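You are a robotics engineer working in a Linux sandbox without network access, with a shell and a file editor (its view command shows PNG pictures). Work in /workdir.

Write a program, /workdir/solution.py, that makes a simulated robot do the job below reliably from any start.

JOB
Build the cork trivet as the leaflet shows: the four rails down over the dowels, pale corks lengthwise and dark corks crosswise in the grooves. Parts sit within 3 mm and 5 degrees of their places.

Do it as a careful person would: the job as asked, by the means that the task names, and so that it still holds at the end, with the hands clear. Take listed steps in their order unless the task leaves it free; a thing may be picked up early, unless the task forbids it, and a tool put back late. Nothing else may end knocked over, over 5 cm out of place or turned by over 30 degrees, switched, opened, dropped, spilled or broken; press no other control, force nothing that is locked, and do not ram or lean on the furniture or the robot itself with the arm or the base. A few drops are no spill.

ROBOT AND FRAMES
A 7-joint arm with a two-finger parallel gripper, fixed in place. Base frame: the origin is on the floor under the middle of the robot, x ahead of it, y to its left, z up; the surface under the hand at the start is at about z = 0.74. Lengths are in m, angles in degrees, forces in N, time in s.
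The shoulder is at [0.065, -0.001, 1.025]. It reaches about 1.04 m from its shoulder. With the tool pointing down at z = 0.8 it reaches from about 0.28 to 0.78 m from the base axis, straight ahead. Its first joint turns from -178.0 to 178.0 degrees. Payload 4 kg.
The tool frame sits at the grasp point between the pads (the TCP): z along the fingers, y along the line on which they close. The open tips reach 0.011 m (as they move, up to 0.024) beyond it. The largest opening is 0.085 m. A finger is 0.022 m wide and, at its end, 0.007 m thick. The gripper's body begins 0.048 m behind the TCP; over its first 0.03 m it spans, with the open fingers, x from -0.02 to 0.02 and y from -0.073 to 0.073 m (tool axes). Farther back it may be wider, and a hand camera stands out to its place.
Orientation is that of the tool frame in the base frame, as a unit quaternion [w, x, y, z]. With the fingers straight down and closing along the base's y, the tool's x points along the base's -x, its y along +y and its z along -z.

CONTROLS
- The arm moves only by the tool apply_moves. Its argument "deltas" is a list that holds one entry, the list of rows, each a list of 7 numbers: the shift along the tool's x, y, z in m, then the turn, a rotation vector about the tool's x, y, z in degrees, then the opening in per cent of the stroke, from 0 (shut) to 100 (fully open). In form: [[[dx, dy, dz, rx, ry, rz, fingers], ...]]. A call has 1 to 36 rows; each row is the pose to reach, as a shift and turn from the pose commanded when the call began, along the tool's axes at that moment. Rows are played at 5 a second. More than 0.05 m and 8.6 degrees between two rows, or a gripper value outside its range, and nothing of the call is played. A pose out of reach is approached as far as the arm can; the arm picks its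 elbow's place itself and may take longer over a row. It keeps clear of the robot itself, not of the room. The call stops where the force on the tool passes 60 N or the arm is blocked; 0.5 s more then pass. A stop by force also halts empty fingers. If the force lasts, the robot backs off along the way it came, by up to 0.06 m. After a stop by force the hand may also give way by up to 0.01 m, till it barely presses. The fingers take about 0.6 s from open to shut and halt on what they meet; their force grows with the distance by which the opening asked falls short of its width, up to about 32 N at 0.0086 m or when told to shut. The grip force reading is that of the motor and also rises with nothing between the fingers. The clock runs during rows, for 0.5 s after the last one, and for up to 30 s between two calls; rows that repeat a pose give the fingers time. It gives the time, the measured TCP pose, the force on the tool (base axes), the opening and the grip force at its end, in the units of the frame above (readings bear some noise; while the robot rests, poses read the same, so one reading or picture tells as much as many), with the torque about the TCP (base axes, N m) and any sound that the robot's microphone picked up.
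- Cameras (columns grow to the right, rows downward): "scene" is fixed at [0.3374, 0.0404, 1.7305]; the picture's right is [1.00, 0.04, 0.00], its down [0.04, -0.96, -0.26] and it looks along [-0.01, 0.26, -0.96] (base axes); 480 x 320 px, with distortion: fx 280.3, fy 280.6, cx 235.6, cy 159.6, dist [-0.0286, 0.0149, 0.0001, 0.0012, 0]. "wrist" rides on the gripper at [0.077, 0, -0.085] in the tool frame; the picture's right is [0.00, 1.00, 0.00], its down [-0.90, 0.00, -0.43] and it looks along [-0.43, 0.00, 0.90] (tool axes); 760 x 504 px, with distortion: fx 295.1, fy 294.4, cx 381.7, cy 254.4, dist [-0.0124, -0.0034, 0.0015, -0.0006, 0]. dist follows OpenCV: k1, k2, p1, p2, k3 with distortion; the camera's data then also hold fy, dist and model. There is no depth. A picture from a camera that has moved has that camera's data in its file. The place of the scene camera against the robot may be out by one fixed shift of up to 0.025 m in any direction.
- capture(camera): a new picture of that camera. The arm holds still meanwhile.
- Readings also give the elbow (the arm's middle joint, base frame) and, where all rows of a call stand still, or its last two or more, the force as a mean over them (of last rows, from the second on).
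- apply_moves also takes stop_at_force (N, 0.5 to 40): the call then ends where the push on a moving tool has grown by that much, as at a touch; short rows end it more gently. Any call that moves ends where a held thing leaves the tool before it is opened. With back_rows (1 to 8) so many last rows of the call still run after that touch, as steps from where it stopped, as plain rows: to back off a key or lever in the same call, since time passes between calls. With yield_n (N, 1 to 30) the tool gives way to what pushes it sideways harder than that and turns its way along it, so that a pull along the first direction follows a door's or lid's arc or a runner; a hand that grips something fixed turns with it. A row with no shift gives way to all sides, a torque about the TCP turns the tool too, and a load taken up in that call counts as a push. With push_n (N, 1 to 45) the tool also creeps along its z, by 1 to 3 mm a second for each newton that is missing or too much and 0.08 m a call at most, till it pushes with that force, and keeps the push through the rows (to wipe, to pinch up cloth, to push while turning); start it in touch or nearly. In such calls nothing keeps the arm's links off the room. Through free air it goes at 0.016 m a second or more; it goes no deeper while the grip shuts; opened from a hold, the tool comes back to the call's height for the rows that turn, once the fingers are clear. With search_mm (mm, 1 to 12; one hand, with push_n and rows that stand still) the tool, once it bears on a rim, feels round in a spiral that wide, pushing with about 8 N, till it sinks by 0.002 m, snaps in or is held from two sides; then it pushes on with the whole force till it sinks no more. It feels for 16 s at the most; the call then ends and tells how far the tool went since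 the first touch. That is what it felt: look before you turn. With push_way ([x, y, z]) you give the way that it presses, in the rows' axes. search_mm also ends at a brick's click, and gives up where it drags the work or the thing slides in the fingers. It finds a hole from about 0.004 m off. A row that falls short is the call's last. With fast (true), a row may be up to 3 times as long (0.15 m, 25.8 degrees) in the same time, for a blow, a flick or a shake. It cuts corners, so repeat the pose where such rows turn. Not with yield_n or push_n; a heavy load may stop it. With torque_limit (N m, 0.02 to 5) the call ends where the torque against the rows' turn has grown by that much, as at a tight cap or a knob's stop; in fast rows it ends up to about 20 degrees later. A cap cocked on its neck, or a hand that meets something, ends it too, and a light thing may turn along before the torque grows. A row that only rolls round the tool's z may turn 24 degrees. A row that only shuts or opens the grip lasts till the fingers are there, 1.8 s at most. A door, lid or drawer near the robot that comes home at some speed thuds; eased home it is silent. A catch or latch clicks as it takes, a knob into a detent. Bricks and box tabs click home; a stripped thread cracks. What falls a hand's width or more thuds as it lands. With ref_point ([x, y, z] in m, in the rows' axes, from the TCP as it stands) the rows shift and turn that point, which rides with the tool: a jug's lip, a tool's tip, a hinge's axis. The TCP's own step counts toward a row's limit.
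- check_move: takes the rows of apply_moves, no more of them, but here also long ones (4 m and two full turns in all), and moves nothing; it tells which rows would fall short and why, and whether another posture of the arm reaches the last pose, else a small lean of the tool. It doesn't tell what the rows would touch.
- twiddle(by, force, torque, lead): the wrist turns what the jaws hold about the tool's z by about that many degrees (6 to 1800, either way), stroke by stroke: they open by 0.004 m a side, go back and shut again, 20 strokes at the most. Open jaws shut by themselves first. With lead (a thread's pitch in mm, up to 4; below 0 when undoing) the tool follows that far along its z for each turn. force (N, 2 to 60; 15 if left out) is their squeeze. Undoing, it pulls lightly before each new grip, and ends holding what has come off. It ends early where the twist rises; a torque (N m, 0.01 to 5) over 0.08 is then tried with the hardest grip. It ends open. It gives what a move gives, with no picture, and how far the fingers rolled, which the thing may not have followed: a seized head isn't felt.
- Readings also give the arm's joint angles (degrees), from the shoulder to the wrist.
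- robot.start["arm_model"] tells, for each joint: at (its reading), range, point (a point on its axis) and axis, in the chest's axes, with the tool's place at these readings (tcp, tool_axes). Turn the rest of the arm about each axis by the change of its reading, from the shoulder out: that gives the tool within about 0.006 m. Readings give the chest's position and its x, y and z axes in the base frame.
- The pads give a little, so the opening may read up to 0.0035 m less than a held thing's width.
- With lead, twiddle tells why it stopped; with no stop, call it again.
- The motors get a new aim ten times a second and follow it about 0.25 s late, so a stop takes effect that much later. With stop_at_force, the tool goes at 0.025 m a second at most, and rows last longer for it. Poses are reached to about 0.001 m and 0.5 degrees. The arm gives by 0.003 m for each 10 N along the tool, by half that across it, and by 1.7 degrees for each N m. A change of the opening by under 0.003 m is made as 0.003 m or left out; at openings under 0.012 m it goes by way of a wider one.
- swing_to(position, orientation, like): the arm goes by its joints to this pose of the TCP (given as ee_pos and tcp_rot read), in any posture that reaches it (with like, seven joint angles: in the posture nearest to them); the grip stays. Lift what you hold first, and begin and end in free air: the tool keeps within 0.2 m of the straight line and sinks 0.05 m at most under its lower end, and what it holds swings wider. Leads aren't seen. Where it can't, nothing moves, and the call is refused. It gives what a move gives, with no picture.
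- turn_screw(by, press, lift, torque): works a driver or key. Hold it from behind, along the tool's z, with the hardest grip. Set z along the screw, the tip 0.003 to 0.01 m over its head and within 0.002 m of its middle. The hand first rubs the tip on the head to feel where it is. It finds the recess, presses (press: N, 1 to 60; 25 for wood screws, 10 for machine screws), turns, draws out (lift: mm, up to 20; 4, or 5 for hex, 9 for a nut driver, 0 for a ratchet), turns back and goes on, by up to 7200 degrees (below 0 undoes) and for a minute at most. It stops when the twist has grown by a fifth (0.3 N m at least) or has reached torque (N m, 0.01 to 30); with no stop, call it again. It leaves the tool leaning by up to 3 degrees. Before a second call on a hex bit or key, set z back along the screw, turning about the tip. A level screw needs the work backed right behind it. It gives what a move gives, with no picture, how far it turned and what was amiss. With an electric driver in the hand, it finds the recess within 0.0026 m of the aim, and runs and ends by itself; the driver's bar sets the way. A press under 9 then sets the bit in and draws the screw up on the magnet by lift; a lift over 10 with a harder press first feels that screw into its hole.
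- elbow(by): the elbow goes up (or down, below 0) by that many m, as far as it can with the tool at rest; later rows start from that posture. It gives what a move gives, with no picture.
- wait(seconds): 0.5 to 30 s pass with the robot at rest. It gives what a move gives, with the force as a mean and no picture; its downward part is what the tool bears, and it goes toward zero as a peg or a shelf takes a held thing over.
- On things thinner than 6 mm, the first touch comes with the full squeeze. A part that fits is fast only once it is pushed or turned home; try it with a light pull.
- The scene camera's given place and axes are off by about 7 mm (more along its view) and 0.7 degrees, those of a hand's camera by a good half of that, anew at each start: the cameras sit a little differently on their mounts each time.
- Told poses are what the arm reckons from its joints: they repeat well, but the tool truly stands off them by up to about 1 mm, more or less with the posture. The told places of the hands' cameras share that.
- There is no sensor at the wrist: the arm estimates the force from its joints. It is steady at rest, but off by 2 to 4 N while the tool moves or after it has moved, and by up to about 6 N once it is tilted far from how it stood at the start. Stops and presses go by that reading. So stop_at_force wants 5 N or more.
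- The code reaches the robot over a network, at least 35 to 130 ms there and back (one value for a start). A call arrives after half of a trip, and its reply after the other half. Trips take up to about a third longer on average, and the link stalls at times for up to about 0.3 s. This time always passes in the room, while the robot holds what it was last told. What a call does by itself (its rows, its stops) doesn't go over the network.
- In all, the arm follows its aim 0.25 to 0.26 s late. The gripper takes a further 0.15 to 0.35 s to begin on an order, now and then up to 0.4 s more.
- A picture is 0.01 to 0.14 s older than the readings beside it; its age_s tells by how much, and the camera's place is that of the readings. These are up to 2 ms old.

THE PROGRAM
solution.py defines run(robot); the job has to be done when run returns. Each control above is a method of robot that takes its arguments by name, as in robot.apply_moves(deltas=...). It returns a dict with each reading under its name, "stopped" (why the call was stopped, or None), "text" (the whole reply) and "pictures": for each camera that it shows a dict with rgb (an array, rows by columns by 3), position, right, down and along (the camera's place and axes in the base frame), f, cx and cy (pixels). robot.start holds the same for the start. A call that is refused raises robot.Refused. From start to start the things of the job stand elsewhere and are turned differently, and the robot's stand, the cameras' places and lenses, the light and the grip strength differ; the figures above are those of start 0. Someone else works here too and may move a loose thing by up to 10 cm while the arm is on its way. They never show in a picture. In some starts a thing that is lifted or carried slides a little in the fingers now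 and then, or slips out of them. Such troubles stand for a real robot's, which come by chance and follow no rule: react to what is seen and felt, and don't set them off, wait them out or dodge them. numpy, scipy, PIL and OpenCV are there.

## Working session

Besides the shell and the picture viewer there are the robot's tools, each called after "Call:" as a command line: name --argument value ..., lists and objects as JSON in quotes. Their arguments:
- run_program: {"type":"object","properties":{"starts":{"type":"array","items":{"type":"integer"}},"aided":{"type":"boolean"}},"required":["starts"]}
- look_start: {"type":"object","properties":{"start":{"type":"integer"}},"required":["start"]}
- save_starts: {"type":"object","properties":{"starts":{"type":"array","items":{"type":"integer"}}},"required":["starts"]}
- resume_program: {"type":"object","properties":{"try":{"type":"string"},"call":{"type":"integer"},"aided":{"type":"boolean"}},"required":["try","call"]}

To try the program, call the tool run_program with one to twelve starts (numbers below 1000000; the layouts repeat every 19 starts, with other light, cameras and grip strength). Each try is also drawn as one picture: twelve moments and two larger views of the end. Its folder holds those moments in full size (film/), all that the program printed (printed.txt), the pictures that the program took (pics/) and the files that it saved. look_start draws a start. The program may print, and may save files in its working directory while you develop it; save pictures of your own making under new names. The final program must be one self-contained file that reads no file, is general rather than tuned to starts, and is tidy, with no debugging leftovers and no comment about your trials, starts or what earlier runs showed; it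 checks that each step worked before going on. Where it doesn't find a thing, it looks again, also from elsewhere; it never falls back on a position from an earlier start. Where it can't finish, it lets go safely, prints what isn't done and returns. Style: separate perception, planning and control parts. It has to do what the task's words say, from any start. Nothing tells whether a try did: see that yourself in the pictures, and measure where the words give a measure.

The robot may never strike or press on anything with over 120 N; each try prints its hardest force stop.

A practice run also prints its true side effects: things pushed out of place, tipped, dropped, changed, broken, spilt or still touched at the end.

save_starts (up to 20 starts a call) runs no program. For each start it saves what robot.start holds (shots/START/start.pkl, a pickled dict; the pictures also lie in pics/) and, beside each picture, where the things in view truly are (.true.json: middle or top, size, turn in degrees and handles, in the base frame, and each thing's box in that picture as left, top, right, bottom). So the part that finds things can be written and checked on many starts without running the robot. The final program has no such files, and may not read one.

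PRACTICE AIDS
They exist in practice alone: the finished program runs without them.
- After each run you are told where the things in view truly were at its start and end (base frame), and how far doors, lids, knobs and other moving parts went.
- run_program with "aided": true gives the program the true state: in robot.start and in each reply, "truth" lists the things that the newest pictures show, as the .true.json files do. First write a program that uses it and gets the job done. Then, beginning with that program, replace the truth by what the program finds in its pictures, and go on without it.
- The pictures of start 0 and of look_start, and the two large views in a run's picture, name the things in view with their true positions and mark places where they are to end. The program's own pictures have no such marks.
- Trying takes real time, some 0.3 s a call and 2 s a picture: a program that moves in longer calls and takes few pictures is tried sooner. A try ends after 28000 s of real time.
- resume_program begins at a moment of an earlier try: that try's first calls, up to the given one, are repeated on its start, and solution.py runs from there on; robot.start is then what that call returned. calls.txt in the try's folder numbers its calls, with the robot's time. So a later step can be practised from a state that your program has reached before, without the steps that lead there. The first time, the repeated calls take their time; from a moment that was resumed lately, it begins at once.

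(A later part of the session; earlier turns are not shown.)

```bash
cd /workdir && cat src/30_planning.py src/40_control.py
```

```text
# ======================================================================================
# Planning
# ======================================================================================

UPPER_ARM, FOREARM, WRIST_TO_TCP = 0.4208, 0.3143, 0.3095
WRIST_RANGE = (0.255, 0.718)     # of its distance from the shoulder
FINGERS_DOWN = np.diag([-1.0, 1.0, -1.0])
HOVER = 0.08                     # how far over its grasp a part is looked at
RELEASE = 0.007                  # how far the fingers open beyond a part's width to let it go
ROLL_OVER = 52.0                 # a rail that is let go at this roll falls onto its next face


@dataclass
class Scene:
    """What is known of the table."""
    table: np.ndarray = None
    leaflet: Thing = None
    board: Pose = None
    seated: list = field(default_factory=list)
    loose: list = field(default_factory=list)
    grid: TopView = None
    room: np.ndarray = None     # for each cell of the grid, how far the bare table reaches round it

    def placed(self, seat):
        return Thing(seat.shape, self.board @ seat.pose)

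    def open_seats(self, shape):
        return [seat for seat in SEATS if seat.shape is shape and seat not in self.seated]

    def next_shape(self):
        return next((shape for shape in PARTS if self.open_seats(shape)), None)

    def on_board(self, part):
        above = self.board.into(part.skin)
        return bool((np.abs(above[:, :2]) < np.array(PLATE_HALF) - 0.002).all(1).any())

    def tall(self):
        return [self.leaflet] if self.leaflet else []

    def things(self, but=None):
        """The board and all parts, but for one seat or loose part."""
        return ([Thing(BOARD, self.board)] + [self.placed(seat) for seat in self.seated if seat is not but]
                + [part for part in self.loose if part is not but])

    def obstacles(self, but=None):
        return self.tall() + [Thing(DOWELS, self.board)] + self.things(but)


def azimuth(point):
    return bearing(np.asarray(point) - SHOULDER)


def hand_pose(point, heading, pitch=0.0, roll=0.0):
    """Fingers down, the camera looking along `heading`; pitch swings the tips that way, roll to its left."""
    return Pose(point, turn((0, 0, heading)) @ turn((0, -pitch, 0)) @ turn((roll, 0, 0)) @ FINGERS_DOWN)


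def lean_of(pose):
    """The rotation vector that takes fingers from straight down to where they point."""
    axis = np.cross(-UP, pose.R[:, 2])
    return unit(axis) * math.degrees(math.atan2(np.linalg.norm(axis), -pose.R[2, 2]))


def wrist_of(pose):
    return pose.p - WRIST_TO_TCP * pose.R[:, 2]


def twist_of(pose):
    """About the angle of the last joint: 0 with the camera on the side away from the shoulder."""
    upright = turn(-lean_of(pose)) @ pose.R
    return wrap(bearing(upright[:, 0]) - azimuth(wrist_of(pose)))


def plain_posture(pose):
    """Joint angles with the elbow straight up, near enough to judge a pose and choose a posture by."""
    reach = wrist_of(pose) - SHOULDER
    span = np.clip(np.linalg.norm(reach), *WRIST_RANGE)
    bend = math.degrees(math.acos((span ** 2 - UPPER_ARM ** 2 - FOREARM ** 2) / (2 * UPPER_ARM * FOREARM)))
    lift = math.degrees(math.acos((span ** 2 + UPPER_ARM ** 2 - FOREARM ** 2) / (2 * UPPER_ARM * span)))
    shoulder = math.degrees(math.atan2(np.hypot(*reach[:2]), reach[2])) - lift
    outward = math.degrees(math.atan2(pose.R[:, 2] @ direction(bearing(reach)), -pose.R[2, 2]))
    return [bearing(reach), shoulder, 0.0, bend, 0.0, 180 - shoulder - bend - outward, twist_of(pose)]


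def strain(pose):
    """How awkward a hand pose is for the arm; infinite where it is out of reach."""
    if not WRIST_RANGE[0] < np.linalg.norm(wrist_of(pose) - SHOULDER) < WRIST_RANGE[1]:
        return math.inf
    joints = plain_posture(pose)
    if abs(joints[0]) > 115 or not 6 < joints[5] < 112 or abs(joints[6]) > 172:
        return math.inf
    return (joints[6] / 110) ** 4


@functools.lru_cache(maxsize=32)
def hand_skin(*openings):
    """Points on the hand, in the tool frame, with the fingers at each of the openings."""
    return np.concatenate([box.skin(0.025) for box in HAND_BOXES] + [
        box.skin(0.004 if box.high[2] > tip_reach(opening) - 0.02 else 0.012)
        for opening in openings for box in finger_boxes(opening)])


def clearance(points, obstacles):
    """How near the points come to the table or an obstacle."""
    low = points[points[:, 2] < max(TABLE_Z + 0.09, points[:, 2].min() + 1e-6)]
    return min([points[:, 2].min() - TABLE_Z] + [
        thing.distance(points if thing.shape is LEAFLET else low).min() for thing in obstacles])


def cheapest(options, extra):
    """Of (cost, option) pairs, the option for which cost plus `extra(option)` is least; None if all are infinite."""
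    best, least = None, math.inf
    for cost, option in sorted(options, key=lambda pair: pair[0]):
        if cost >= least:
            break
        cost += extra(option)
        if cost < least:
            best, least = option, cost
    return best


def crowding(gap, least, ample):
    """A cost that is nothing for an ample gap and infinite below the least one."""
    return math.inf if gap < least else 4 * float(ramp(gap, ample, least))


def camera_view(target, distance, heading, pitch=-SIGHT_SLANT, roll=0.0):
    """The hand pose that shows `target` in the part of the picture that the fingers leave free."""
    R = hand_pose((0, 0, 0), heading, pitch, roll).R
    sight = R @ turn((0, -SIGHT_SLANT, 0)) @ UP
    return Pose(np.asarray(target) - distance * sight - R @ CAMERA_AT, R)


def plan_view(target, distance, scene, headings=range(0, 360, 30), pitch=-SIGHT_SLANT):
    """A pose to look at `target` from: at one of the headings and as near to the given pitch as can be."""
    options = []
    for heading, tilt, roll in itertools.product(headings, (0, -14, 14, -28), (0, -14, 14, -28, 28)):
        pose = camera_view(target, distance, heading, pitch + tilt, roll)
        options.append((0.2 * math.hypot(tilt, roll) + strain(pose), pose))
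    return cheapest(options, lambda pose: crowding(
        clearance(pose.out(hand_skin(MAX_OPENING)), scene.tall()), 0.01, 0.03))


def plan_sweep(number):
    """Poses, high over everything, that show all that is in reach; each sweep has viewpoints of its own."""
    first, radius = ((105, 0.48), (90, 0.56), (97, 0.4))[number % 3]
    targets = [(angle, SHOULDER + radius * direction(angle)) for angle in range(first, -106, -30)]
    return [camera_view((*target[:2], TABLE_Z), 0.46, angle + 270) for angle, target in targets]


def straight_path(start, end):
    return lambda t: start.nudged(t * start.step_to(end))


def arc_path(start, end):
    """Carries the wrist round the shoulder; the hand turns early, the way that its last joint allows."""
    def coordinates(pose):
        wrist = wrist_of(pose) - SHOULDER
        return np.r_[np.hypot(*wrist[:2]), bearing(wrist), pose.p[2], twist_of(pose), lean_of(pose)]

    a, b = coordinates(start), coordinates(end)

    def at(t):
        radius, angle, z, _, *lean = a + t * (b - a)
        twist = a[3] + min(1.0, t / 0.7) * (b[3] - a[3])
        R = turn(lean) @ hand_pose((0, 0, 0), angle + twist + 180).R
        point = SHOULDER + radius * direction(angle) + WRIST_TO_TCP * R[:, 2]
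        return Pose((point[0], point[1], z), R)
    return at


def along_path(path, stride):
    """Poses at most `stride` and a row's turn apart, easing in at the end so that it is met exactly."""
    ts = np.linspace(0, 1, 41)
    poses = [path(t) for t in ts]
    steps = np.array([a.step_to(b) for a, b in zip(poses, poses[1:])])
    cost = np.maximum(np.linalg.norm(steps[:, :3], axis=1) / stride, np.linalg.norm(steps[:, 3:], axis=1) / 7.5)
    spent = np.r_[0, np.cumsum(cost + 1e-9)]
    ease, total = min(0.006 / stride, 0.3), spent[-1]
    if total < 2 * ease:
        return [path(1.0)]
    marks = np.r_[np.linspace(0, total - ease, math.ceil(total - ease) + 1)[1:], total]
    return [path(t) for t in np.interp(marks, spent, ts)]


def plan_route(start, goal, height, skin, scene):
    """Paths up to `height`, over to the goal and down, drawn in toward the robot as far as the leaflet asks."""
    def drawn_in(pose, radius):
        wrist = (wrist_of(pose) - SHOULDER) * (1, 1, 0)
        return pose.shifted(-unit(wrist) * max(0.0, np.linalg.norm(wrist) - radius))

    def gap(pose):
        return clearance(pose.out(skin), scene.tall())

    rise, over = (pose.shifted(UP * max(0.0, height - pose.p[2])) for pose in (start, goal))
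    needed = min(0.02, gap(rise), gap(over)) - 0.002
    for radius in (1.0, 0.55, 0.48, 0.42, 0.36, 0.3):
        stops = [rise, drawn_in(rise, radius), drawn_in(over, radius), over]
        middle = arc_path(*stops[1:3])
        if all(gap(middle(t)) > needed for t in np.linspace(0, 1, 25)):
            break
    before, after = ([straight_path(a, b) for a, b in zip(poses, poses[1:]) if np.linalg.norm(a.p - b.p) > 5e-4]
                     for poses in ([start] + stops[:2], stops[2:] + [goal]))
    return before + [middle] + after


def upright(part):
    """The roll that turns a part's frame into the like one that points most nearly up, and that frame."""
    up = part.pose.R.T @ UP
    roll = math.degrees(math.atan2(-up[1], up[2]))
    if part.shape in RAILS:
        roll = 90 * round(roll / 90)
    return roll, part.pose.nudged((0, 0, 0, roll, 0, 0))


@dataclass
class Grasp:
    shape: Shape
    hand: Pose
    hold: Pose          # the part's upright frame in the tool frame
    width: float        # of the part between the pads
    opening: float      # on the way down
    final: bool         # whether the part can go to its seat in this grasp
    roll_over: float = 0.0      # the roll at which it is to be set down


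def grasp_options(part):
    """Ways to take a part, with their costs. Leaning ones reach nearer and farther, to fetch it."""
    roll_needed, frame = upright(part)

    def hand(point, heading, pitch, roll, width, rise):
        """The pose in the part's frame with the finger tips `rise` short of its axis."""
        return hand_pose(point, heading, pitch, roll) @ Pose((0, 0, -tip_reach(width) - rise))

    if part.shape in RAILS:
        for heading, shift, pitch, roll, opening in itertools.product(
                (0, 180), (0, 0.02, -0.025, 0.05, -0.05), (0, -18, 18), (0, -8, 8, -16, 16), (0.034, 0.026)):
            square = pitch == roll == 0
            roll_over = np.sign(roll_needed) * ROLL_OVER * square
            point = -direction(heading) * (shift + part.shape.hole_x - 0.5 * (CAMERA_AT[0] + part.shape.hole_x))
            local = hand(point, heading, pitch, roll, RAIL_SIDE, 0.003 if roll_over else 0.001)
            final = square and not roll_needed and 0 <= shift <= 0.02
            cost = 10 * (not final) + 5 * (not square) + 0.1 * abs(pitch) + 0.15 * abs(roll) + 60 * abs(shift)
            yield cost + 2 * (opening < 0.03), Grasp(
                part.shape, frame @ local, local.inverse(), RAIL_SIDE, opening, final, roll_over)
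        return
    for heading, pitch, rise, opening in itertools.product(
            (90, 270), (0, -12, 12, -24, 24, -36, 36), (0.002, 0.005, 0.0075, 0.0095), (0.064, 0.054)):
        local, unpitched = (hand((0, 0, 0), heading, angle, 0, CORK_LENGTH, rise) for angle in (pitch, 0))
        yield 0.1 * abs(pitch) + 900 * (rise - 0.002) + 2 * (opening < 0.06), Grasp(
            part.shape, frame @ local, unpitched.inverse(), CORK_LENGTH, opening, True)
    for heading, pitch, roll, opening in itertools.product(
            (0, 180), (0, -12, 12, -24, 24, -36, 36), (0, -15, 15), (0.044, 0.032)):
        local = hand((0, 0, 0), heading, pitch, roll, 2 * CORK_RADIUS, -0.004)
        yield 10 + 0.1 * abs(pitch) + 0.1 * abs(roll) + 2 * (opening < 0.04), Grasp(
            part.shape, frame @ local, local.inverse(), 2 * CORK_RADIUS, opening, False)


def is_near(pose, other):
    step = pose.step_to(other)
    return np.linalg.norm(step[:3]) < 0.012 and np.linalg.norm(step[3:]) < 8


def plan_grasp(part, obstacles, failed=()):
    """The best grasp that is in reach, clear of the obstacles and unlike those that failed; or None."""
    def difficulty(grasp):
        cost = strain(grasp.hand) + strain(grasp.hand.shifted(UP * HOVER))
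        if cost == math.inf:
            return cost
        cost += 6 * sum(is_near(grasp.hand, other) for other in failed)
        points = grasp.hand.out(hand_skin(grasp.opening, grasp.width))
        return cost + crowding(clearance(points, obstacles), 0.0002, 0.005)
    return cheapest(grasp_options(part), difficulty)


def choose_part(scene, failed):
    """The part to take next: first what lies astray on the board, then the handiest of the kind that is due."""
    def order(part):
        return np.linalg.norm(part.pose.p - scene.board.p) - 20 * part.pose.p[2] - 2 * scene.on_board(part)

    def difficulty(part):
        failures = sum(np.linalg.norm((hand.p - part.pose.p)[:2]) < 0.03 for hand in failed)
        return 0.7 * failures + (plan_grasp(part, scene.obstacles(but=part), failed) is None)

    return cheapest([(order(part), part) for part in scene.loose
                     if part.shape is scene.next_shape() or scene.on_board(part)], difficulty)


def just_clear(hand, skin, obstacles):
    """The hand pose, raised till the fingers clear the table and the obstacles."""
    for lift in np.arange(0, 0.02, 0.0005):
        if clearance(hand.out(skin) + UP * lift, obstacles) > 0.001:
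            break
    return hand.shifted(UP * lift)


def plan_flip(seat, grasp, scene):
    """Which way round a held part is to go into its seat, as a turn about the vertical; or None."""
    def difficulty(flip):
        hand = scene.placed(seat).pose @ Pose.flat((0, 0, 0.005), flip) @ grasp.hold.inverse()
        return (strain(hand) + strain(hand.shifted(UP * 0.04))
                + crowding(clearance(hand.out(hand_skin(grasp.width)) + UP * 0.02, scene.tall()), 0.0, 0.03))
    return cheapest([(0, 0), (0, 180)], difficulty)


def plan_rest(grasp, hand, scene, failed=()):
    """A hand pose that sets the held part down on bare table, where it can be taken for its seat; or None."""
    shape, now = grasp.shape, hand @ grasp.hold
    spots = scene.grid.points[::5, ::5][scene.room[::5, ::5] > 0.03]
    radii = np.linalg.norm((spots - SHOULDER)[:, :2], axis=1)
    spots = [spot for spot in spots[(0.31 < radii) & (radii < 0.62)]
             if all(np.linalg.norm((spot - other)[:2]) > 0.04 for other in failed)]
    obstacles, skin = scene.obstacles(), hand_skin(grasp.width, grasp.width + RELEASE)
    axis = np.linspace(-0.5, 0.5, 9)[:, None] * (shape.length, 0, 0)

    def resting(spot, yaw):
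        pose = Pose.flat((*spot[:2], 0), yaw).nudged((0, 0, 0, grasp.roll_over, 0, 0))
        return Thing(shape, pose.shifted(UP * (TABLE_Z - (shape.corners @ pose.R.T)[:, 2].min())))

    def difficulty(place):
        part = resting(*place)
        pose = part.pose @ grasp.hold.inverse()
        cost = crowding(scene.grid.at(scene.room, part.pose.out(axis)).min(), 0.018, 0.05)
        if cost < math.inf:
            cost += strain(pose) + strain(pose.shifted(UP * 0.04))
        if cost < math.inf:
            points = pose.out(skin)
            cost += crowding(min(thing.distance(part.skin).min() for thing in obstacles), 0.012, 0.04)
            cost += crowding(clearance(points + UP * 0.02, scene.tall()), 0.015, 0.04)
            cost += 6 * (scene.grid.at(scene.room, points[points[:, 2] < TABLE_Z + 0.032]).min() < 0.006)
            cost += 6 * (min(thing.distance(points[points[:, 2] < TABLE_Z + 0.04]).min() for thing in obstacles) < 0.01)
        return cost

    place = cheapest([(10 * np.linalg.norm((spot - now.p)[:2]) + abs(twist) / 120, (spot, now.yaw + twist))
                      for spot in spots for twist in range(-180, 180, 30)], difficulty)
    return place and just_clear(resting(*place).pose @ grasp.hold.inverse(), skin, [])


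# ======================================================================================
# Control
# ======================================================================================

CARRY_LEVEL = TABLE_Z + 0.047    # that finger tips and held parts stay above between places


class Trouble(Exception):
    """A step did not work; the message says what was seen or felt."""


class Arm:
    """Moves the hand through base-frame poses and keeps its newest readings."""

    def __init__(self, robot):
        self.robot, self.reading = robot, robot.start
        self.order, self.grasp = MAX_OPENING, None
        self.mount, self.gains = Pose(), None

    @property
    def pose(self):
        w, x, y, z = self.reading["tcp_rot"]
        return Pose(self.reading["ee_pos"], Rotation.from_quat([x, y, z, w]).as_matrix())

    @property
    def opening(self):
        return self.reading["grip_width"]

    def look(self):
        reply = self.robot.capture(camera="wrist")
        self.note(reply)
        return View(reply["pictures"]["wrist"], self.pose, self.opening, self.mount, self.gains)

    def amended(self, view):
        """An earlier view, with what is known of the camera by now."""
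        return View(view.picture, view.tool, view.opening, self.mount, self.gains)

    def held(self):
        return [Thing(self.grasp.shape, self.pose @ self.grasp.hold)] if self.grasp else []

    def note(self, reply):
        """Takes in a reply, and tells when the fingers have lost their part."""
        self.reading = {**self.reading, **reply}
        if self.grasp and ("left the tool" in (reply["stopped"] or "") or self.opening < self.grasp.width - 0.008):
            shape, self.grasp = self.grasp.shape, None
            raise Trouble(f"the {shape.name} slipped out of the fingers")

    def play(self, poses, **options):
        """Goes through the poses, unless a touch that was asked for ends the move."""
        percent = float(np.clip(100 * self.order / MAX_OPENING, 0, 100))
        while poses:
            base, rows = self.pose, []
            for pose in poses[:36]:
                step = base.step_to(pose)
                if rows and np.linalg.norm(step[3:]) > 165:
                    break
                rows.append([*map(float, step), percent])
            poses = poses[len(rows):]
            try:
                self.note(self.robot.apply_moves(deltas=[rows], **options))
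            except self.robot.Refused as refusal:
                raise Trouble(f"a move was refused: {refusal}") from refusal
            if self.reading["stopped"] and options:
                return
            if self.reading["stopped"] or "out of reach" in self.reading["text"]:
                raise Trouble(f"a move was not completed: {self.reading['stopped'] or 'out of reach'}")

    def move(self, goal, stride=0.02):
        self.play(along_path(straight_path(self.pose, goal), stride))

    def rise(self, by):
        self.move(self.pose.shifted(UP * by), 0.015)

    def rise_to(self, height):
        if self.pose.p[2] < height - 0.002:
            self.rise(height - self.pose.p[2])

    def feel(self, goal, force=8.0, way=-UP):
        """Lines up with the goal, then goes that way to it until something is touched; gives what is left to go."""
        first = max(0.0, (goal.p - self.pose.p) @ way - 0.005)
        poses = along_path(straight_path(self.pose, goal.shifted(-way * first)), 0.02)
        poses += [goal.shifted(-way * left) for left in np.linspace(first, 0, 1 + math.ceil(first / 0.004))[1:]]
        self.play(poses, stop_at_force=force)
        return (goal.p - self.pose.p) @ way

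    def travel(self, goal, scene):
        """Takes the hand, and what it holds, over the things on the table and round the leaflet."""
        skin = hand_skin(round(self.opening, 2), self.order)
        if self.grasp:
            skin = np.concatenate([skin, self.grasp.hold.out(self.grasp.shape.skin)])
        height = CARRY_LEVEL + max(-(skin @ pose.R.T)[:, 2].min() for pose in (self.pose, goal))
        paths = plan_route(self.pose, goal, height, skin, scene)
        self.play([pose for path in paths for pose in along_path(path, 0.02 if self.grasp else 0.04)])

    def grip(self, opening):
        self.order = opening
        self.play([self.pose])
        return self.opening

    def release(self, opening):
        self.grasp = None
        self.grip(opening)

    def raise_elbow(self):
        if abs(self.reading["joint angles"][2]) > 20:
            with contextlib.suppress(self.robot.Refused):
                self.note(self.robot.elbow(by=0.2))

    def swing(self, goal):
        """Goes by the joints, into the plain elbow-up posture."""
        x, y, z, w = map(float, Rotation.from_matrix(goal.R).as_quat())
        try:
            self.note(self.robot.swing_to(position=goal.p.tolist(), orientation=[w, x, y, z],
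                                          like=[float(angle) for angle in plain_posture(goal)]))
        except self.robot.Refused:
            return False
        return not self.reading["stopped"]
```

```bash
cd /workdir && cat src/50_job.py; cat dev/hooks.py dev/t9.py dev/off.py
```

```text
# ======================================================================================
# The job
# ======================================================================================

PATIENCE = 22                    # steps that may pass without a further part being seated
BOARD_ROUGHLY = [0.01, 0.01, 0.01, 1, 1, 3]            # sigmas, before the camera is calibrated
BOARD_ON_TABLE = [0.01, 0.01, 0.0005, 0.1, 0.1, 3]
CALIBRATION_VIEWS = [            # twist, pitch, distance, shift to the side
    (100, -15, 0.27, 0), (60, 0, 0.21, 0.07), (20, -28, 0.2, -0.07),
    (-20, 0, 0.21, 0.07), (-60, 0, 0.21, -0.07), (-100, -25, 0.2, 0)]


class Job:
    def __init__(self, robot):
        self.arm, self.scene = Arm(robot), Scene()
        self.sweeps, self.calibrated, self.stale = 0, False, True
        self.tidy_board = None
        self.failed_grasps, self.failed_rests = [], []

    def run(self):
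        most, idle = 0, 0
        while not self.is_done() and idle < PATIENCE:
            try:
                self.step()
            except Trouble as trouble:
                print(f"Trouble: {trouble}.")
                self.stale = True
                with contextlib.suppress(Trouble):
                    self.arm.rise_to(TABLE_Z + 0.08)
            seated = len(self.scene.seated)
            most, idle = max(most, seated), 0 if seated > most else idle + 1
        self.finish()

    def is_done(self):
        return len(self.scene.seated) == len(SEATS) and not self.stale

    def step(self):
        grasp = self.arm.grasp
        if grasp and grasp.final and grasp.shape is self.scene.next_shape() and not self.stale:
            self.assemble()
        elif grasp:
            self.set_down()
        elif self.stale:
            self.take_stock()
        else:
            self.fetch()

    def finish(self):
        arm = self.arm
        with contextlib.suppress(Trouble):
            if arm.grasp:
                arm.feel(arm.pose.shifted(UP * (TABLE_Z - arm.pose.p[2])))
                arm.release(arm.grasp.width + RELEASE)
            arm.rise_to(TABLE_Z + 0.12)
        left = [f"{len(seats)} x {shape.name}" for shape in PARTS if (seats := self.scene.open_seats(shape))]
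        print("The trivet is built." if self.is_done() else f"Not done: {', '.join(left) or 'the last check'}.")

    # ---- Looking

    def sweep(self):
        """Pictures of all that is in reach."""
        arm, poses = self.arm, plan_sweep(self.sweeps)
        if azimuth(arm.pose.p) < 0:
            poses.reverse()
        self.sweeps += 1
        arm.order = MAX_OPENING
        if self.scene.table is None:
            arm.rise_to(poses[0].p[2])
            arm.swing(poses[0])
        views = []
        for pose in poses:
            arm.travel(pose, self.scene)
            views.append(arm.look())
        if arm.gains is None:
            arm.gains = View.balance(np.concatenate([view.picture["rgb"] for view in views]).astype(np.float32))
        return views

    def take_stock(self):
        """Finds the table, the leaflet, the board and all parts anew."""
        arm, scene = self.arm, self.scene
        views = self.sweep()

        def plan_of(height, cell):
            return TopView([arm.amended(view) for view in views], Pose((0.3, 0, TABLE_Z + height)),
                           (0.7, 1.0), cell, scene.tall())

        leaflet, scene.leaflet = scene.leaflet, None
        top = plan_of(0.0, 0.004)
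        table = find_table(top)
        scene.leaflet = table is not None and find_leaflet(top, table) or leaflet
        if table is None:
            raise Trouble("the table is not in sight")
        scene.table = table
        places = board_places(plan_of(RIB_TOP, 0.004), table)
        if places:
            yaw = scene.board.yaw if scene.board else 0.0
            scene.board = Pose.flat(places[0].p, yaw + wrap(places[0].yaw - yaw, 180))
        elif scene.board is None:
            raise Trouble("the board is not in sight")
        if not self.calibrated:
            self.calibrate()
        top = plan_of(0.014, 0.0025)
        where = top.within(table, 0.02) & ~top.within(scene.board.out(BOARD.corners))
        scene.loose = [part for part in find_parts(top, where, True, 0.5) if not scene.on_board(part)]
        scene.grid = plan_of(0.0, 0.004)
        scene.room = find_room(scene.grid, scene.loose)
        self.inspect()
        self.stale = False

    def calibrate(self):
        """Finds how the camera sits on the hand, by looking at the board from all round."""
        arm, scene = self.arm, self.scene
        arm.mount, fits, heading = Pose(), [], azimuth(scene.board.p) + 180
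        for twist, pitch, distance, aside in CALIBRATION_VIEWS:
            target = scene.board.p + aside * direction(heading + twist + 90)
            pose = plan_view(target, distance, scene, [heading + twist], pitch)
            if pose is None:
                continue
            arm.travel(pose, scene)
            fit = find_board(arm.look(), scene.board, scene.table, BOARD_ROUGHLY)
            arm.raise_elbow()
            if fit and fit.support > 0.65:
                fits.append(fit)
                arm.mount, scene.board, miss = calibrate(fits, fit.pose, arm.mount)
                if miss > 0.9:
                    raise Trouble("the views of the board do not agree")
        if len(fits) < 4:
            raise Trouble("the board was not seen well enough to calibrate the camera")
        self.calibrated = True

    def sight_board(self, view):
        """Measures the board where it was last seen; False if it is not there."""
        fit = fit_board(view, self.scene.board, BOARD_ON_TABLE, 0.003, self.scene.seated, self.arm.held())
        if fit.support > 0.55:
            self.scene.board = Pose.flat((*fit.pose.p[:2], TABLE_Z), fit.pose.yaw)
        return fit.support > 0.55

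    def view_board(self, headings=(90, 270)):
        """A picture from right over the board, which is sought round about if it has been moved."""
        arm, scene = self.arm, self.scene
        for _ in range(3):
            pose = plan_view(scene.board.p, 0.22, scene, [scene.board.yaw + heading for heading in headings])
            pose = pose or plan_view(scene.board.p, 0.22, scene)
            if pose is None:
                break
            arm.travel(pose, scene)
            view, aimed_at = arm.look(), scene.board
            if not self.sight_board(view):
                fit = find_board(view, scene.board, scene.table, BOARD_ON_TABLE, scene.seated, arm.held())
                if fit is None or fit.support < 0.45:
                    break
                scene.board = Pose.flat((*fit.pose.p[:2], TABLE_Z), fit.pose.yaw)
            if is_near(scene.board, aimed_at):
                return view
        raise Trouble("the board is not where it was seen")

    def inspect(self):
        """Looks the trivet over: for parts that lie astray, and that each seated part is in its place."""
        arm, scene = self.arm, self.scene
        arm.order = MAX_OPENING
        view = self.view_board()
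        top = board_top(view, scene.board)
        if self.stale:
            strays = find_strays(top, self.tidy_board, [scene.placed(seat) for seat in scene.seated])
            scene.loose = strays + [part for part in scene.loose if not any(part.overlaps(s) for s in strays)]

        def doubted(view, seats):
            return [seat for seat in seats if not is_seated(view, scene.placed(seat), scene.things(but=seat))]

        amiss = doubted(view, scene.seated)
        amiss = amiss and doubted(self.view_board((0, 180)), amiss)
        arm.raise_elbow()
        if amiss:
            scene.seated = [seat for seat in scene.seated if seat not in amiss]
            raise Trouble(f"a {amiss[0].shape.name} is not seen in its place")
        if not any(scene.on_board(part) for part in scene.loose):
            self.tidy_board = top

    def sight_part(self, part):
        """Measures a loose part from where the hand is, and from the side too unless it plainly lies level."""
        arm, scene = self.arm, self.scene
        views = [arm.look()]
        fit = fit_loose(views, part, 0.006)
        if fit.support < 0.8 or fit.pose.p[2] > TABLE_Z + 0.02 or scene.on_board(part):
            heading = bearing(-arm.pose.R[:, 0])
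            pose = plan_view(part.pose.p, 0.2, scene, [heading + 70, heading - 70], 5)
            if pose:
                arm.travel(pose, scene)
                views.append(arm.look())
            fit = max((fit_loose(views, Thing(part.shape, part.pose.shifted(UP * lift)), 0.006, False)
                       for lift in (0, 0.008, -0.008)), key=lambda fit: fit.support)
        if fit.support < 0.5 or has_colour(views[0], Thing(part.shape, fit.pose)) is False:
            raise Trouble(f"the {part.shape.name} is not where it was seen")
        part.pose = fit.pose

    def sight_hold(self, view):
        """Measures how the part lies in the fingers; False if it cannot be made out."""
        grasp = self.arm.grasp
        pose = fit_held(view, grasp.shape, view.tool @ grasp.hold)
        if pose:
            grasp.hold = view.tool.inverse() @ pose
        return pose is not None

    # ---- Handling

    def fetch(self):
        """Takes up the next part after a close look; one that lies in a seat already is just pressed home."""
        arm, scene = self.arm, self.scene
        part = choose_part(scene, self.failed_grasps)
        if part is None:
            raise Trouble(f"no {scene.next_shape().name} is in sight")
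        grasp = plan_grasp(part, scene.obstacles(but=part), self.failed_grasps)
        hover = grasp.hand.shifted(UP * HOVER) if grasp else plan_view(part.pose.p, 0.2, scene)
        self.failed_grasps.append(grasp.hand if grasp else part.pose)
        if hover is None:
            raise Trouble(f"the {part.shape.name} is out of reach")
        arm.order = grasp.opening if grasp else MAX_OPENING
        arm.travel(hover, scene)
        self.sight_part(part)
        self.failed_grasps.pop()
        seat = next((seat for seat in scene.open_seats(part.shape) if part.lies_in(scene.placed(seat))), None)
        if seat and self.press_home(seat):
            scene.loose.remove(part)
            self.inspect()
        else:
            self.pick(part)

    def pick(self, part):
        arm, scene = self.arm, self.scene
        grasp = plan_grasp(part, scene.obstacles(but=part), self.failed_grasps)
        self.failed_grasps.append(grasp.hand if grasp else part.pose)
        if grasp is None:
            raise Trouble(f"there is no way to take the {part.shape.name}")
        arm.order = grasp.opening
        arm.travel(grasp.hand.nudged((0, 0, -0.03, 0, 0, 0)), scene)
        if arm.feel(grasp.hand, way=grasp.hand.R[:, 2]) > 0.003:
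            raise Trouble(f"the fingers met something on the way to the {part.shape.name}")
        held = abs(arm.grip(0.0) - grasp.width) < 0.004
        if held and part.shape in RAILS:
            held = fit_held(arm.look(), part.shape, part.pose) is not None
        if not held:
            arm.release(grasp.opening)
            raise Trouble(f"the fingers did not close on the {part.shape.name} as planned")
        self.failed_grasps.pop()
        scene.loose.remove(part)
        arm.grasp = grasp
        arm.rise(0.03)

    def set_down(self):
        """Lays the held part on bare table; a rail that is not right way up is tipped onto its next face."""
        arm, scene, grasp = self.arm, self.scene, self.arm.grasp
        hand = plan_rest(grasp, arm.pose, scene, self.failed_rests)
        if hand is None:
            self.failed_rests.clear()
            raise Trouble(f"there is no room to set the {grasp.shape.name} down")
        self.failed_rests.append((hand @ grasp.hold).p)
        arm.travel(hand.shifted(UP * 0.03), scene)
        if arm.feel(hand) > 0.008:
            raise Trouble("something lies where the part was to be set down")
        self.failed_rests.pop()
        lying = arm.pose @ grasp.hold
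        arm.release(grasp.width + RELEASE)
        arm.move(arm.pose.nudged((0, 0, -0.03, 0, 0, 0)), 0.01)
        middle = lying.p - np.sign(grasp.roll_over) * RAIL_SIDE / 2 * direction(lying.yaw + 90)
        scene.loose.append(Thing(grasp.shape, Pose.flat((*middle[:2], TABLE_Z + grasp.shape.width / 2), lying.yaw)))

    def assemble(self):
        """Puts the held part into the farthest of its seats, presses it home and checks the trivet."""
        arm, scene = self.arm, self.scene
        seat = max(scene.open_seats(arm.grasp.shape),
                   key=lambda seat: np.linalg.norm(scene.placed(seat).pose.p - arm.pose.p))
        if not any(self.insert(seat) for _ in range(4)):
            raise Trouble(f"the {seat.shape.name} does not go into its seat")
        arm.release(arm.grasp.width + RELEASE)
        arm.rise(0.025)
        if not self.press_home(seat):
            raise Trouble(f"the {seat.shape.name} is not felt in its seat")
        self.inspect()

    def insert(self, seat):
        """Lowers the held part as far into its seat as the fingers can follow; False if it did not go in."""
        arm, scene, grasp = self.arm, self.scene, self.arm.grasp
        is_rail, flip = seat.shape in RAILS, plan_flip(seat, grasp, scene)
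        if flip is None:
            raise Trouble(f"the seat of the {seat.shape.name} is out of reach")

        def hand_at(height, outward=0.0):
            shift = UP * height + outward * unit(scene.board.R @ (seat.pose.p * (1, 1, 0)))
            return (scene.placed(seat).pose @ Pose.flat((0, 0, 0), flip) @ grasp.hold.inverse()).shifted(shift)

        arm.travel(hand_at(0.028, 0.022 if is_rail else 0.0), scene)
        view = arm.look()
        if not self.sight_hold(view) and is_rail:
            raise Trouble(f"the {seat.shape.name} cannot be made out in the fingers")
        if not self.sight_board(view):
            self.view_board()
            return False
        if is_rail:
            arm.move(hand_at(0.026))
        goal = just_clear(hand_at(0.0), hand_skin(grasp.width, grasp.width + RELEASE), scene.obstacles())
        went_in = arm.feel(goal) < 0.0025
        if went_in and is_rail:
            view = arm.look()
            went_in = (self.sight_hold(view) and self.sight_board(view)
                       and on_dowels(view.tool @ grasp.hold, scene.placed(seat)))
        if not went_in:
            arm.rise(0.025)
        return went_in

    def press_home(self, seat):
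        """Presses on a part with shut fingers, harder if it is tight; True once its top is felt at the right height."""
        arm, scene = self.arm, self.scene
        top = scene.placed(seat).pose.p + UP * seat.shape.width / 2
        home = hand_pose(top + UP * tip_reach(0.0), bearing(-arm.pose.R[:, 0]))
        arm.grip(0.0)
        if not is_near(arm.pose.shifted(UP * (home.p[2] - arm.pose.p[2])), home):
            arm.travel(home.shifted(UP * 0.025), scene)
        for force in (10.0, 25.0):
            depth = 0.003 + 0.0004 * force
            height = arm.feel(home.shifted(-UP * depth), force) - depth
            arm.rise(0.012)
            if not 0.002 < height < 0.009:
                break
        if abs(height) <= 0.002:
            scene.seated.append(seat)
        return abs(height) <= 0.002


def run(robot):
    Job(robot).run()


# ---- development hooks
import pickle as _pk, time as _time, traceback as _tb
_T=open('trace.txt','w'); _R=[None]; _depth=[0]
def tr(*a): print('%4d'%(_R[0].n if _R[0] else 0),' '*_depth[0],*a,file=_T,flush=True)
def mm(step): return np.round(np.r_[np.array(step[:3])*1e3,step[3:]],2).tolist()
class Recorder:
    def __init__(s, robot):
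        s._r=robot; s.start=robot.start; s.Refused=robot.Refused; s.log=[]; s.n=0; s.truth=robot.start.get('truth'); _R[0]=s
        s.log.append(('start',{}, {k:v for k,v in robot.start.items() if k!='pictures'})); s.states={}
    def __getattr__(s,name):
        def call(**kw):
            s.n+=1
            try: r=getattr(s._r,name)(**kw)
            except s.Refused as e:
                s.log.append((name,kw,str(e))); tr('REFUSED',name,e); raise
            if r.get('truth'): s.truth=r['truth']
            s.log.append((name,kw,{k:v for k,v in r.items() if k!='pictures'}))
            extra=[l for l in r['text'].split('\n') if not l.startswith(('t:','ee_pos','tcp_rot','ft_','grip_','joint','elbow','chest','taken'))]
            if name=='capture':
                j=getattr(s,'job',None)
                if j: s.states[s.n]=snapshot(j)
                tr('capture')
            elif name!='check_move':
                tr(name,len(kw['deltas'][0]) if 'deltas' in kw else '','t=%.0f'%r['t'],r['ee_pos'],'j',np.round(r['joint angles']).astype(int).tolist(),'g',r['grip_width'],'F',r['ft_force'],*([str(r['stopped'])[:60],extra] if r['stopped'] or extra else []))
            return r
        return call
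    def save(s): _pk.dump(s.log,open('log.pkl','wb')); _pk.dump(s.states,open('states.pkl','wb'))
def snapshot(j):
    P=lambda p: None if p is None else (p.p,p.R)
    return dict(mount=P(j.arm.mount),gains=j.arm.gains,board=P(j.scene.board),seated=[SEATS.index(x) for x in j.scene.seated],table=j.scene.table,
                leaflet=P(j.scene.leaflet.pose) if j.scene.leaflet else None,loose=[(x.shape.name,P(x.pose)) for x in j.scene.loose],
                held=(j.arm.grasp.shape.name,P(j.arm.grasp.hold)) if j.arm.grasp else None,stack=[f.name for f in _tb.extract_stack() if f.name in vars(Job)])
def _wrap(owner,name,show=None,quiet=False):
    f=owner[name] if isinstance(owner,dict) else getattr(owner,name)
    def g(*a,**k):
        t=_time.process_time()
        if not show: tr('>',name)
        _depth[0]+=1; _Q[0]+=quiet
        try: r=f(*a,**k)
        except Trouble as e: tr('!!',name,e); raise
        finally: _depth[0]-=1; _Q[0]-=quiet
        if show and not _Q[0]: tr(name,show(r,*a,**k),'(%.2fs)'%(_time.process_time()-t))
        return r
    owner.__setitem__(name,g) if isinstance(owner,dict) else setattr(owner,name,g)
_Q=[0]
def _fit(r,ref): return 'None' if r is None else '%.2f/%.2f %s'%(r.lengthwise,r.crosswise,mm(ref.step_to(r.pose)))
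def _thing(t): return '%s %s %.0f up%s'%(t.shape.name,np.round(t.pose.p,4).tolist(),t.pose.yaw,np.round(t.pose.R[2],2).tolist())
for _n in list(vars(Job)):
    if not _n.startswith('_') and _n not in('step','run','sight_board','sight_hold','is_done'): _wrap(Job,_n)
_G=globals()
_wrap(_G,'fit_part',lambda r,v,s,g,*a,**k: s.name+' '+_fit(r,g))
_wrap(_G,'fit_board',lambda r,v,g,*a,**k: _fit(r,g))
_wrap(_G,'find_board',lambda r,v,g,*a,**k: _fit(r,g),True)
_wrap(_G,'fit_loose',lambda r,v,p,*a,**k: p.shape.name+' '+_fit(r,p.pose)+' z %.4f'%r.pose.p[2],True)
_wrap(_G,'find_parts',lambda r,*a,**k: ''.join('\n          '+_thing(t) for t in r),True)
_wrap(_G,'find_leaflet',lambda r,*a,**k: r and _thing(r))
_wrap(_G,'calibrate',lambda r,*a,**k: (mm(Pose().step_to(r[0])),r[1].p.round(4).tolist(),round(r[1].yaw,2),r[2]))
_wrap(_G,'plan_grasp',lambda r,*a,**k: r and (r.hand.p.round(4).tolist(),'lean',lean_of(r.hand).round().tolist(),'tw %.0f'%twist_of(r.hand),r.opening,r.final,r.roll_over))
_wrap(_G,'plan_rest',lambda r,*a,**k: r and (r.p.round(4).tolist(),'lean',lean_of(r).round().tolist(),'tw %.0f'%twist_of(r)))
_wrap(_G,'choose_part',lambda r,*a,**k: r and _thing(r),True)
_wrap(_G,'on_dowels',lambda r,p,s: (r,mm(s.pose.step_to(p))))
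_wrap(_G,'fit_held',lambda r,v,s,e: (s.name,r and mm(e.step_to(r))))
_G['is_seated']=(lambda f: lambda v,s,o: (_Q.__setitem__(0,_Q[0]+1),r:=f(v,s,o),_Q.__setitem__(0,_Q[0]-1),r or tr('NOT SEATED',_thing(s)),r)[-1])(is_seated)
_wrap(Arm,'feel',lambda r,*a,**k: 'left %.4f'%r)
def run(robot):
    robot=Recorder(robot)
    try:
        robot.job=Job(robot); exp(robot.job) if 'exp' in _G else robot.job.run()
    finally: robot.save()
exec(open('/workdir/dev/off.py').read())
import time
for d in sys.argv[1:]:
    R=Try(d); before=None; t0=time.time(); bad=[]; ins=R.where('inspect','view_board')
    for n in ins[:18]:
        v=R.view(n); sc=R.scene(n); f=fit_board(v,sc.board,BOARD_ON_TABLE,0.003,sc.seated)
        if f.support<.55: continue
        sc.board=Pose.flat((*f.pose.p[:2],TABLE_Z),f.pose.yaw); top=board_top(v,sc.board)
        wrong=[SEATS.index(s) for s in SEATS if is_seated(v,sc.placed(s),sc.things(but=s))!=(s in sc.seated)]
        st=find_strays(top,before,[sc.placed(s) for s in sc.seated]); before=top
        st=[(p.shape.name,(sc.board.into(p.pose.p)*1e3).round().tolist()) for p in st if not any(p.overlaps(q) for q in sc.loose)]
        if wrong or st: print(d,n,'wrong',wrong,'strays',st)
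    print(d,len(ins),time.time()-t0)
"""offline helpers"""
import sys,glob,json,pickle,os
exec(''.join(open(f).read() for f in sorted(glob.glob('/workdir/src/*.py'))))
np.set_printoptions(linewidth=200,suppress=True,precision=3)
def mm(step): return np.round(np.r_[np.array(step[:3])*1e3,step[3:]],2).tolist()
class Run:
    def __init__(s,d,mount=None):
        s.d=d if d.startswith('/') else '/workdir/runs/'+d; s.log=pickle.load(open(s.d+'/log.pkl','rb')); s.mount=mount or Pose(); s.gains=None
        s.caps=[i for i,l in enumerate(s.log) if l[0]=='capture']
        fs=sorted(glob.glob(s.d+'/pics/*.json'),key=lambda f:int(os.path.basename(f).split('_')[0]))
        fs=[f[:-5] for f in fs if not os.path.basename(f).startswith('000') and 'true' not in f]
        s.files=dict(zip(s.caps[::-1],fs[::-1])); s.files[0]=s.d+'/pics/000_wrist'
    def pic(s,n):
        p=json.load(open(s.files[n]+'.json'))
        for k in('position','right','down','along','dist'): p[k]=np.array(p[k])
        p['rgb']=cv2.imread(s.files[n]+'.png')[:,:,::-1].copy(); return p
    def reading(s,n):
        while not(isinstance(s.log[n][2],dict) and 'ee_pos' in s.log[n][2]): n-=1
        return s.log[n][2]
    def view(s,n):
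        r=s.reading(n); w,x,y,z=r['tcp_rot']
        v=View(s.pic(n),Pose(r['ee_pos'],Rotation.from_quat([x,y,z,w]).as_matrix()),r['grip_width'],s.mount,s.gains)
        if s.gains is None: s.gains=v.gains
        return v
def draw(view,fits=(),crop=None,k=1,mask=False,gamma=0.75,things=()):
    im=np.clip((np.clip(view.picture['rgb']*view.gains,0,255)/255.)**gamma*255,0,255).astype(np.uint8)[:,:,::-1].copy()
    if mask: im[view.clear<.5]=(im[view.clear<.5]*.6+np.array([80,0,0])).astype(np.uint8)
    x0,y0=0,0
    if crop: x0,y0,w,h=crop; im=im[y0:y0+h,x0:x0+w]
    im=cv2.resize(im,None,fx=k,fy=k,interpolation=cv2.INTER_CUBIC)
    def dot(q,c,r=1): cv2.circle(im,(int(((q[0]-x0+.5)*k-.5)*16),int(((q[1]-y0+.5)*k-.5)*16)),int(16*r),c,-1,cv2.LINE_AA,4)
    for f in fits:
        for m in f.matches:
            if not len(m.points) or m.view is not view: continue
            r=m.misses(f.pose)
            for q,p,e in zip(view.project(f.pose.out(m.points)),m.pixels,r):
                dot(q,(0,255,255) if abs(e)<1 else (255,0,255))
                if abs(e)>=1: dot(p,(0,0,255))
    for t in things:
        e=t.shape.outline(t.pose.into(view.camera.p))
        for q in view.project(t.pose.out(e.points)):
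            if abs(q).max()<2000: dot(q,(255,255,0))
    return im
def sheet(ims,cols,name='/workdir/v/a.png'):
    h=max(i.shape[0] for i in ims); w=max(i.shape[1] for i in ims)
    ims=[np.pad(i,((0,h-i.shape[0]),(0,w-i.shape[1]),(0,0))) for i in ims]
    while len(ims)%cols: ims.append(ims[0]*0)
    cv2.imwrite(name,np.vstack([np.hstack(ims[i:i+cols]) for i in range(0,len(ims),cols)]))
NAMES={'long frame rail':LONG_RAIL,'short frame rail':SHORT_RAIL,'pale trivet cork':PALE_CORK,'dark trivet cork':DARK_CORK,'trivet board':BOARD}
def truths(R,calls):
    out=[]
    for n in calls:
        for t in R.log[n][2].get('truth',[]):
            if t['name'] in NAMES and not any(o.shape is NAMES[t['name']] and np.linalg.norm(o.pose.p-t['centre'])<.003 for o in out):
                out.append(Thing(NAMES[t['name']],Pose.flat(t['centre'],t['yaw']+(90 if 'cork' in t['name'] else 0))))
    return out
def versus(p,T):
    c=[t for t in T if t.shape is p.shape]
    if not c: return None
    t=min(c,key=lambda t:np.linalg.norm(t.pose.p-p.pose.p))
    return np.round(np.r_[(p.pose.p-t.pose.p)*1e3,wrap(p.pose.yaw-t.pose.yaw,180)],1).tolist()
def P(x): return None if x is None else Pose(*x)
BYNAME={s.name:s for s in PARTS}
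class Try(Run):
    """a traced job run: views carry the mount and gains of their moment"""
    def __init__(s,d):
        super().__init__(d); s.states=pickle.load(open(s.d+'/states.pkl','rb')); last=s.states[max(s.states)]
        s.mount=P(last['mount']); s.gains=last['gains']
    def scene(s,n):
        t=s.states[n]
        return Scene(t['table'],t['leaflet'] and Thing(LEAFLET,P(t['leaflet'])),P(t['board']),[SEATS[i] for i in t['seated']],[Thing(BYNAME[a],P(b)) for a,b in t['loose']])
    def held(s,n):
        h=s.states[n]['held']; return h and Thing(BYNAME[h[0]],s.view(n).tool@P(h[1]))
    def where(s,*names): return [n for n,t in s.states.items() if tuple(t['stack'][-len(names):])==names]
def around(view,point,w,h):
    c=view.project(np.asarray(point)); return (int(np.clip(c[0]-w/2,0,view.width-w)),int(np.clip(c[1]-h/2,0,view.height-h)),w,h)
```

```bash
cd /workdir && cat dev/tr.sh dev/ed.py build.sh; for r in 010_start0 011_start1 011_start2 011_start3 011_start8; do echo $r; grep -A22 -m1 'find_parts' runs/$r/trace.txt | grep -oE '^ +(long rail|short rail|pale cork|dark cork)' | sort | uniq -c | tr '\n' ' '; echo; done; ls runs
```

```text
#!/bin/bash
# tr.sh run from to : compact trace of calls from..to
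awk -v a=$2 -v b=$3 '$1 ~ /^[0-9]+$/ {on=($1>=a && $1<=b)} on' /workdir/runs/$1/trace.txt | grep -vE "^ +[0-9]+ +capture|^          [a-z]" | sed -E "s/ +/ /g; s/None \['mean force.*//; s/None \['out of reach.*/OOR/; s/stopped in row ([0-9]+): the force.*/TOUCH\1/; s/\([0-9.]+s\)//; s/np\.(float64|True_|False_)/\1/g; s/apply_moves/mv/; s/, /,/g" | cut -c1-170
import os; os.chdir('/workdir')
def sub(f,a,b,n=1):
    f=[x for x in ('src/'+g for g in os.listdir('src')) if x.startswith('src/'+f)][0] if f.isdigit() else f
    s=open(f).read(); assert a in s,(f,a); open(f,'w').write(s.replace(a,b,n))
def swap(f,start,end,new):
    """replace from `start` up to (not including) `end`"""
    f=[x for x in ('src/'+g for g in os.listdir('src')) if x.startswith('src/'+f)][0]
    s=open(f).read(); i=s.index(start); j=s.index(end,i+1) if end else len(s); open(f,'w').write(s[:i]+new+s[j:])
#!/bin/bash
cd /workdir && cat src/*.py "$@" > solution.py && python3 -m py_compile solution.py && wc -l solution.py; rm -rf __pycache__
010_start0
      6           dark cork       2           long rail       6           pale cork       2           short rail 
011_start1
      6           dark cork       2           long rail       6           pale cork       2           short rail 
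011_start2
      6           dark cork       2           long rail       6           pale cork       2           short rail 
011_start3
      6           dark cork       2           long rail       6           pale cork       2           short rail 
011_start8
      6           dark cork       2           long rail       6           pale cork       2           short rail 
002_start1
003_start3
004_start0
004_start3
005_start0
007_start2
008_start1
008_start13
008_start18
008_start5
008_start9
009_start0
010_start0
011_start1
011_start2
011_start3
011_start8
```

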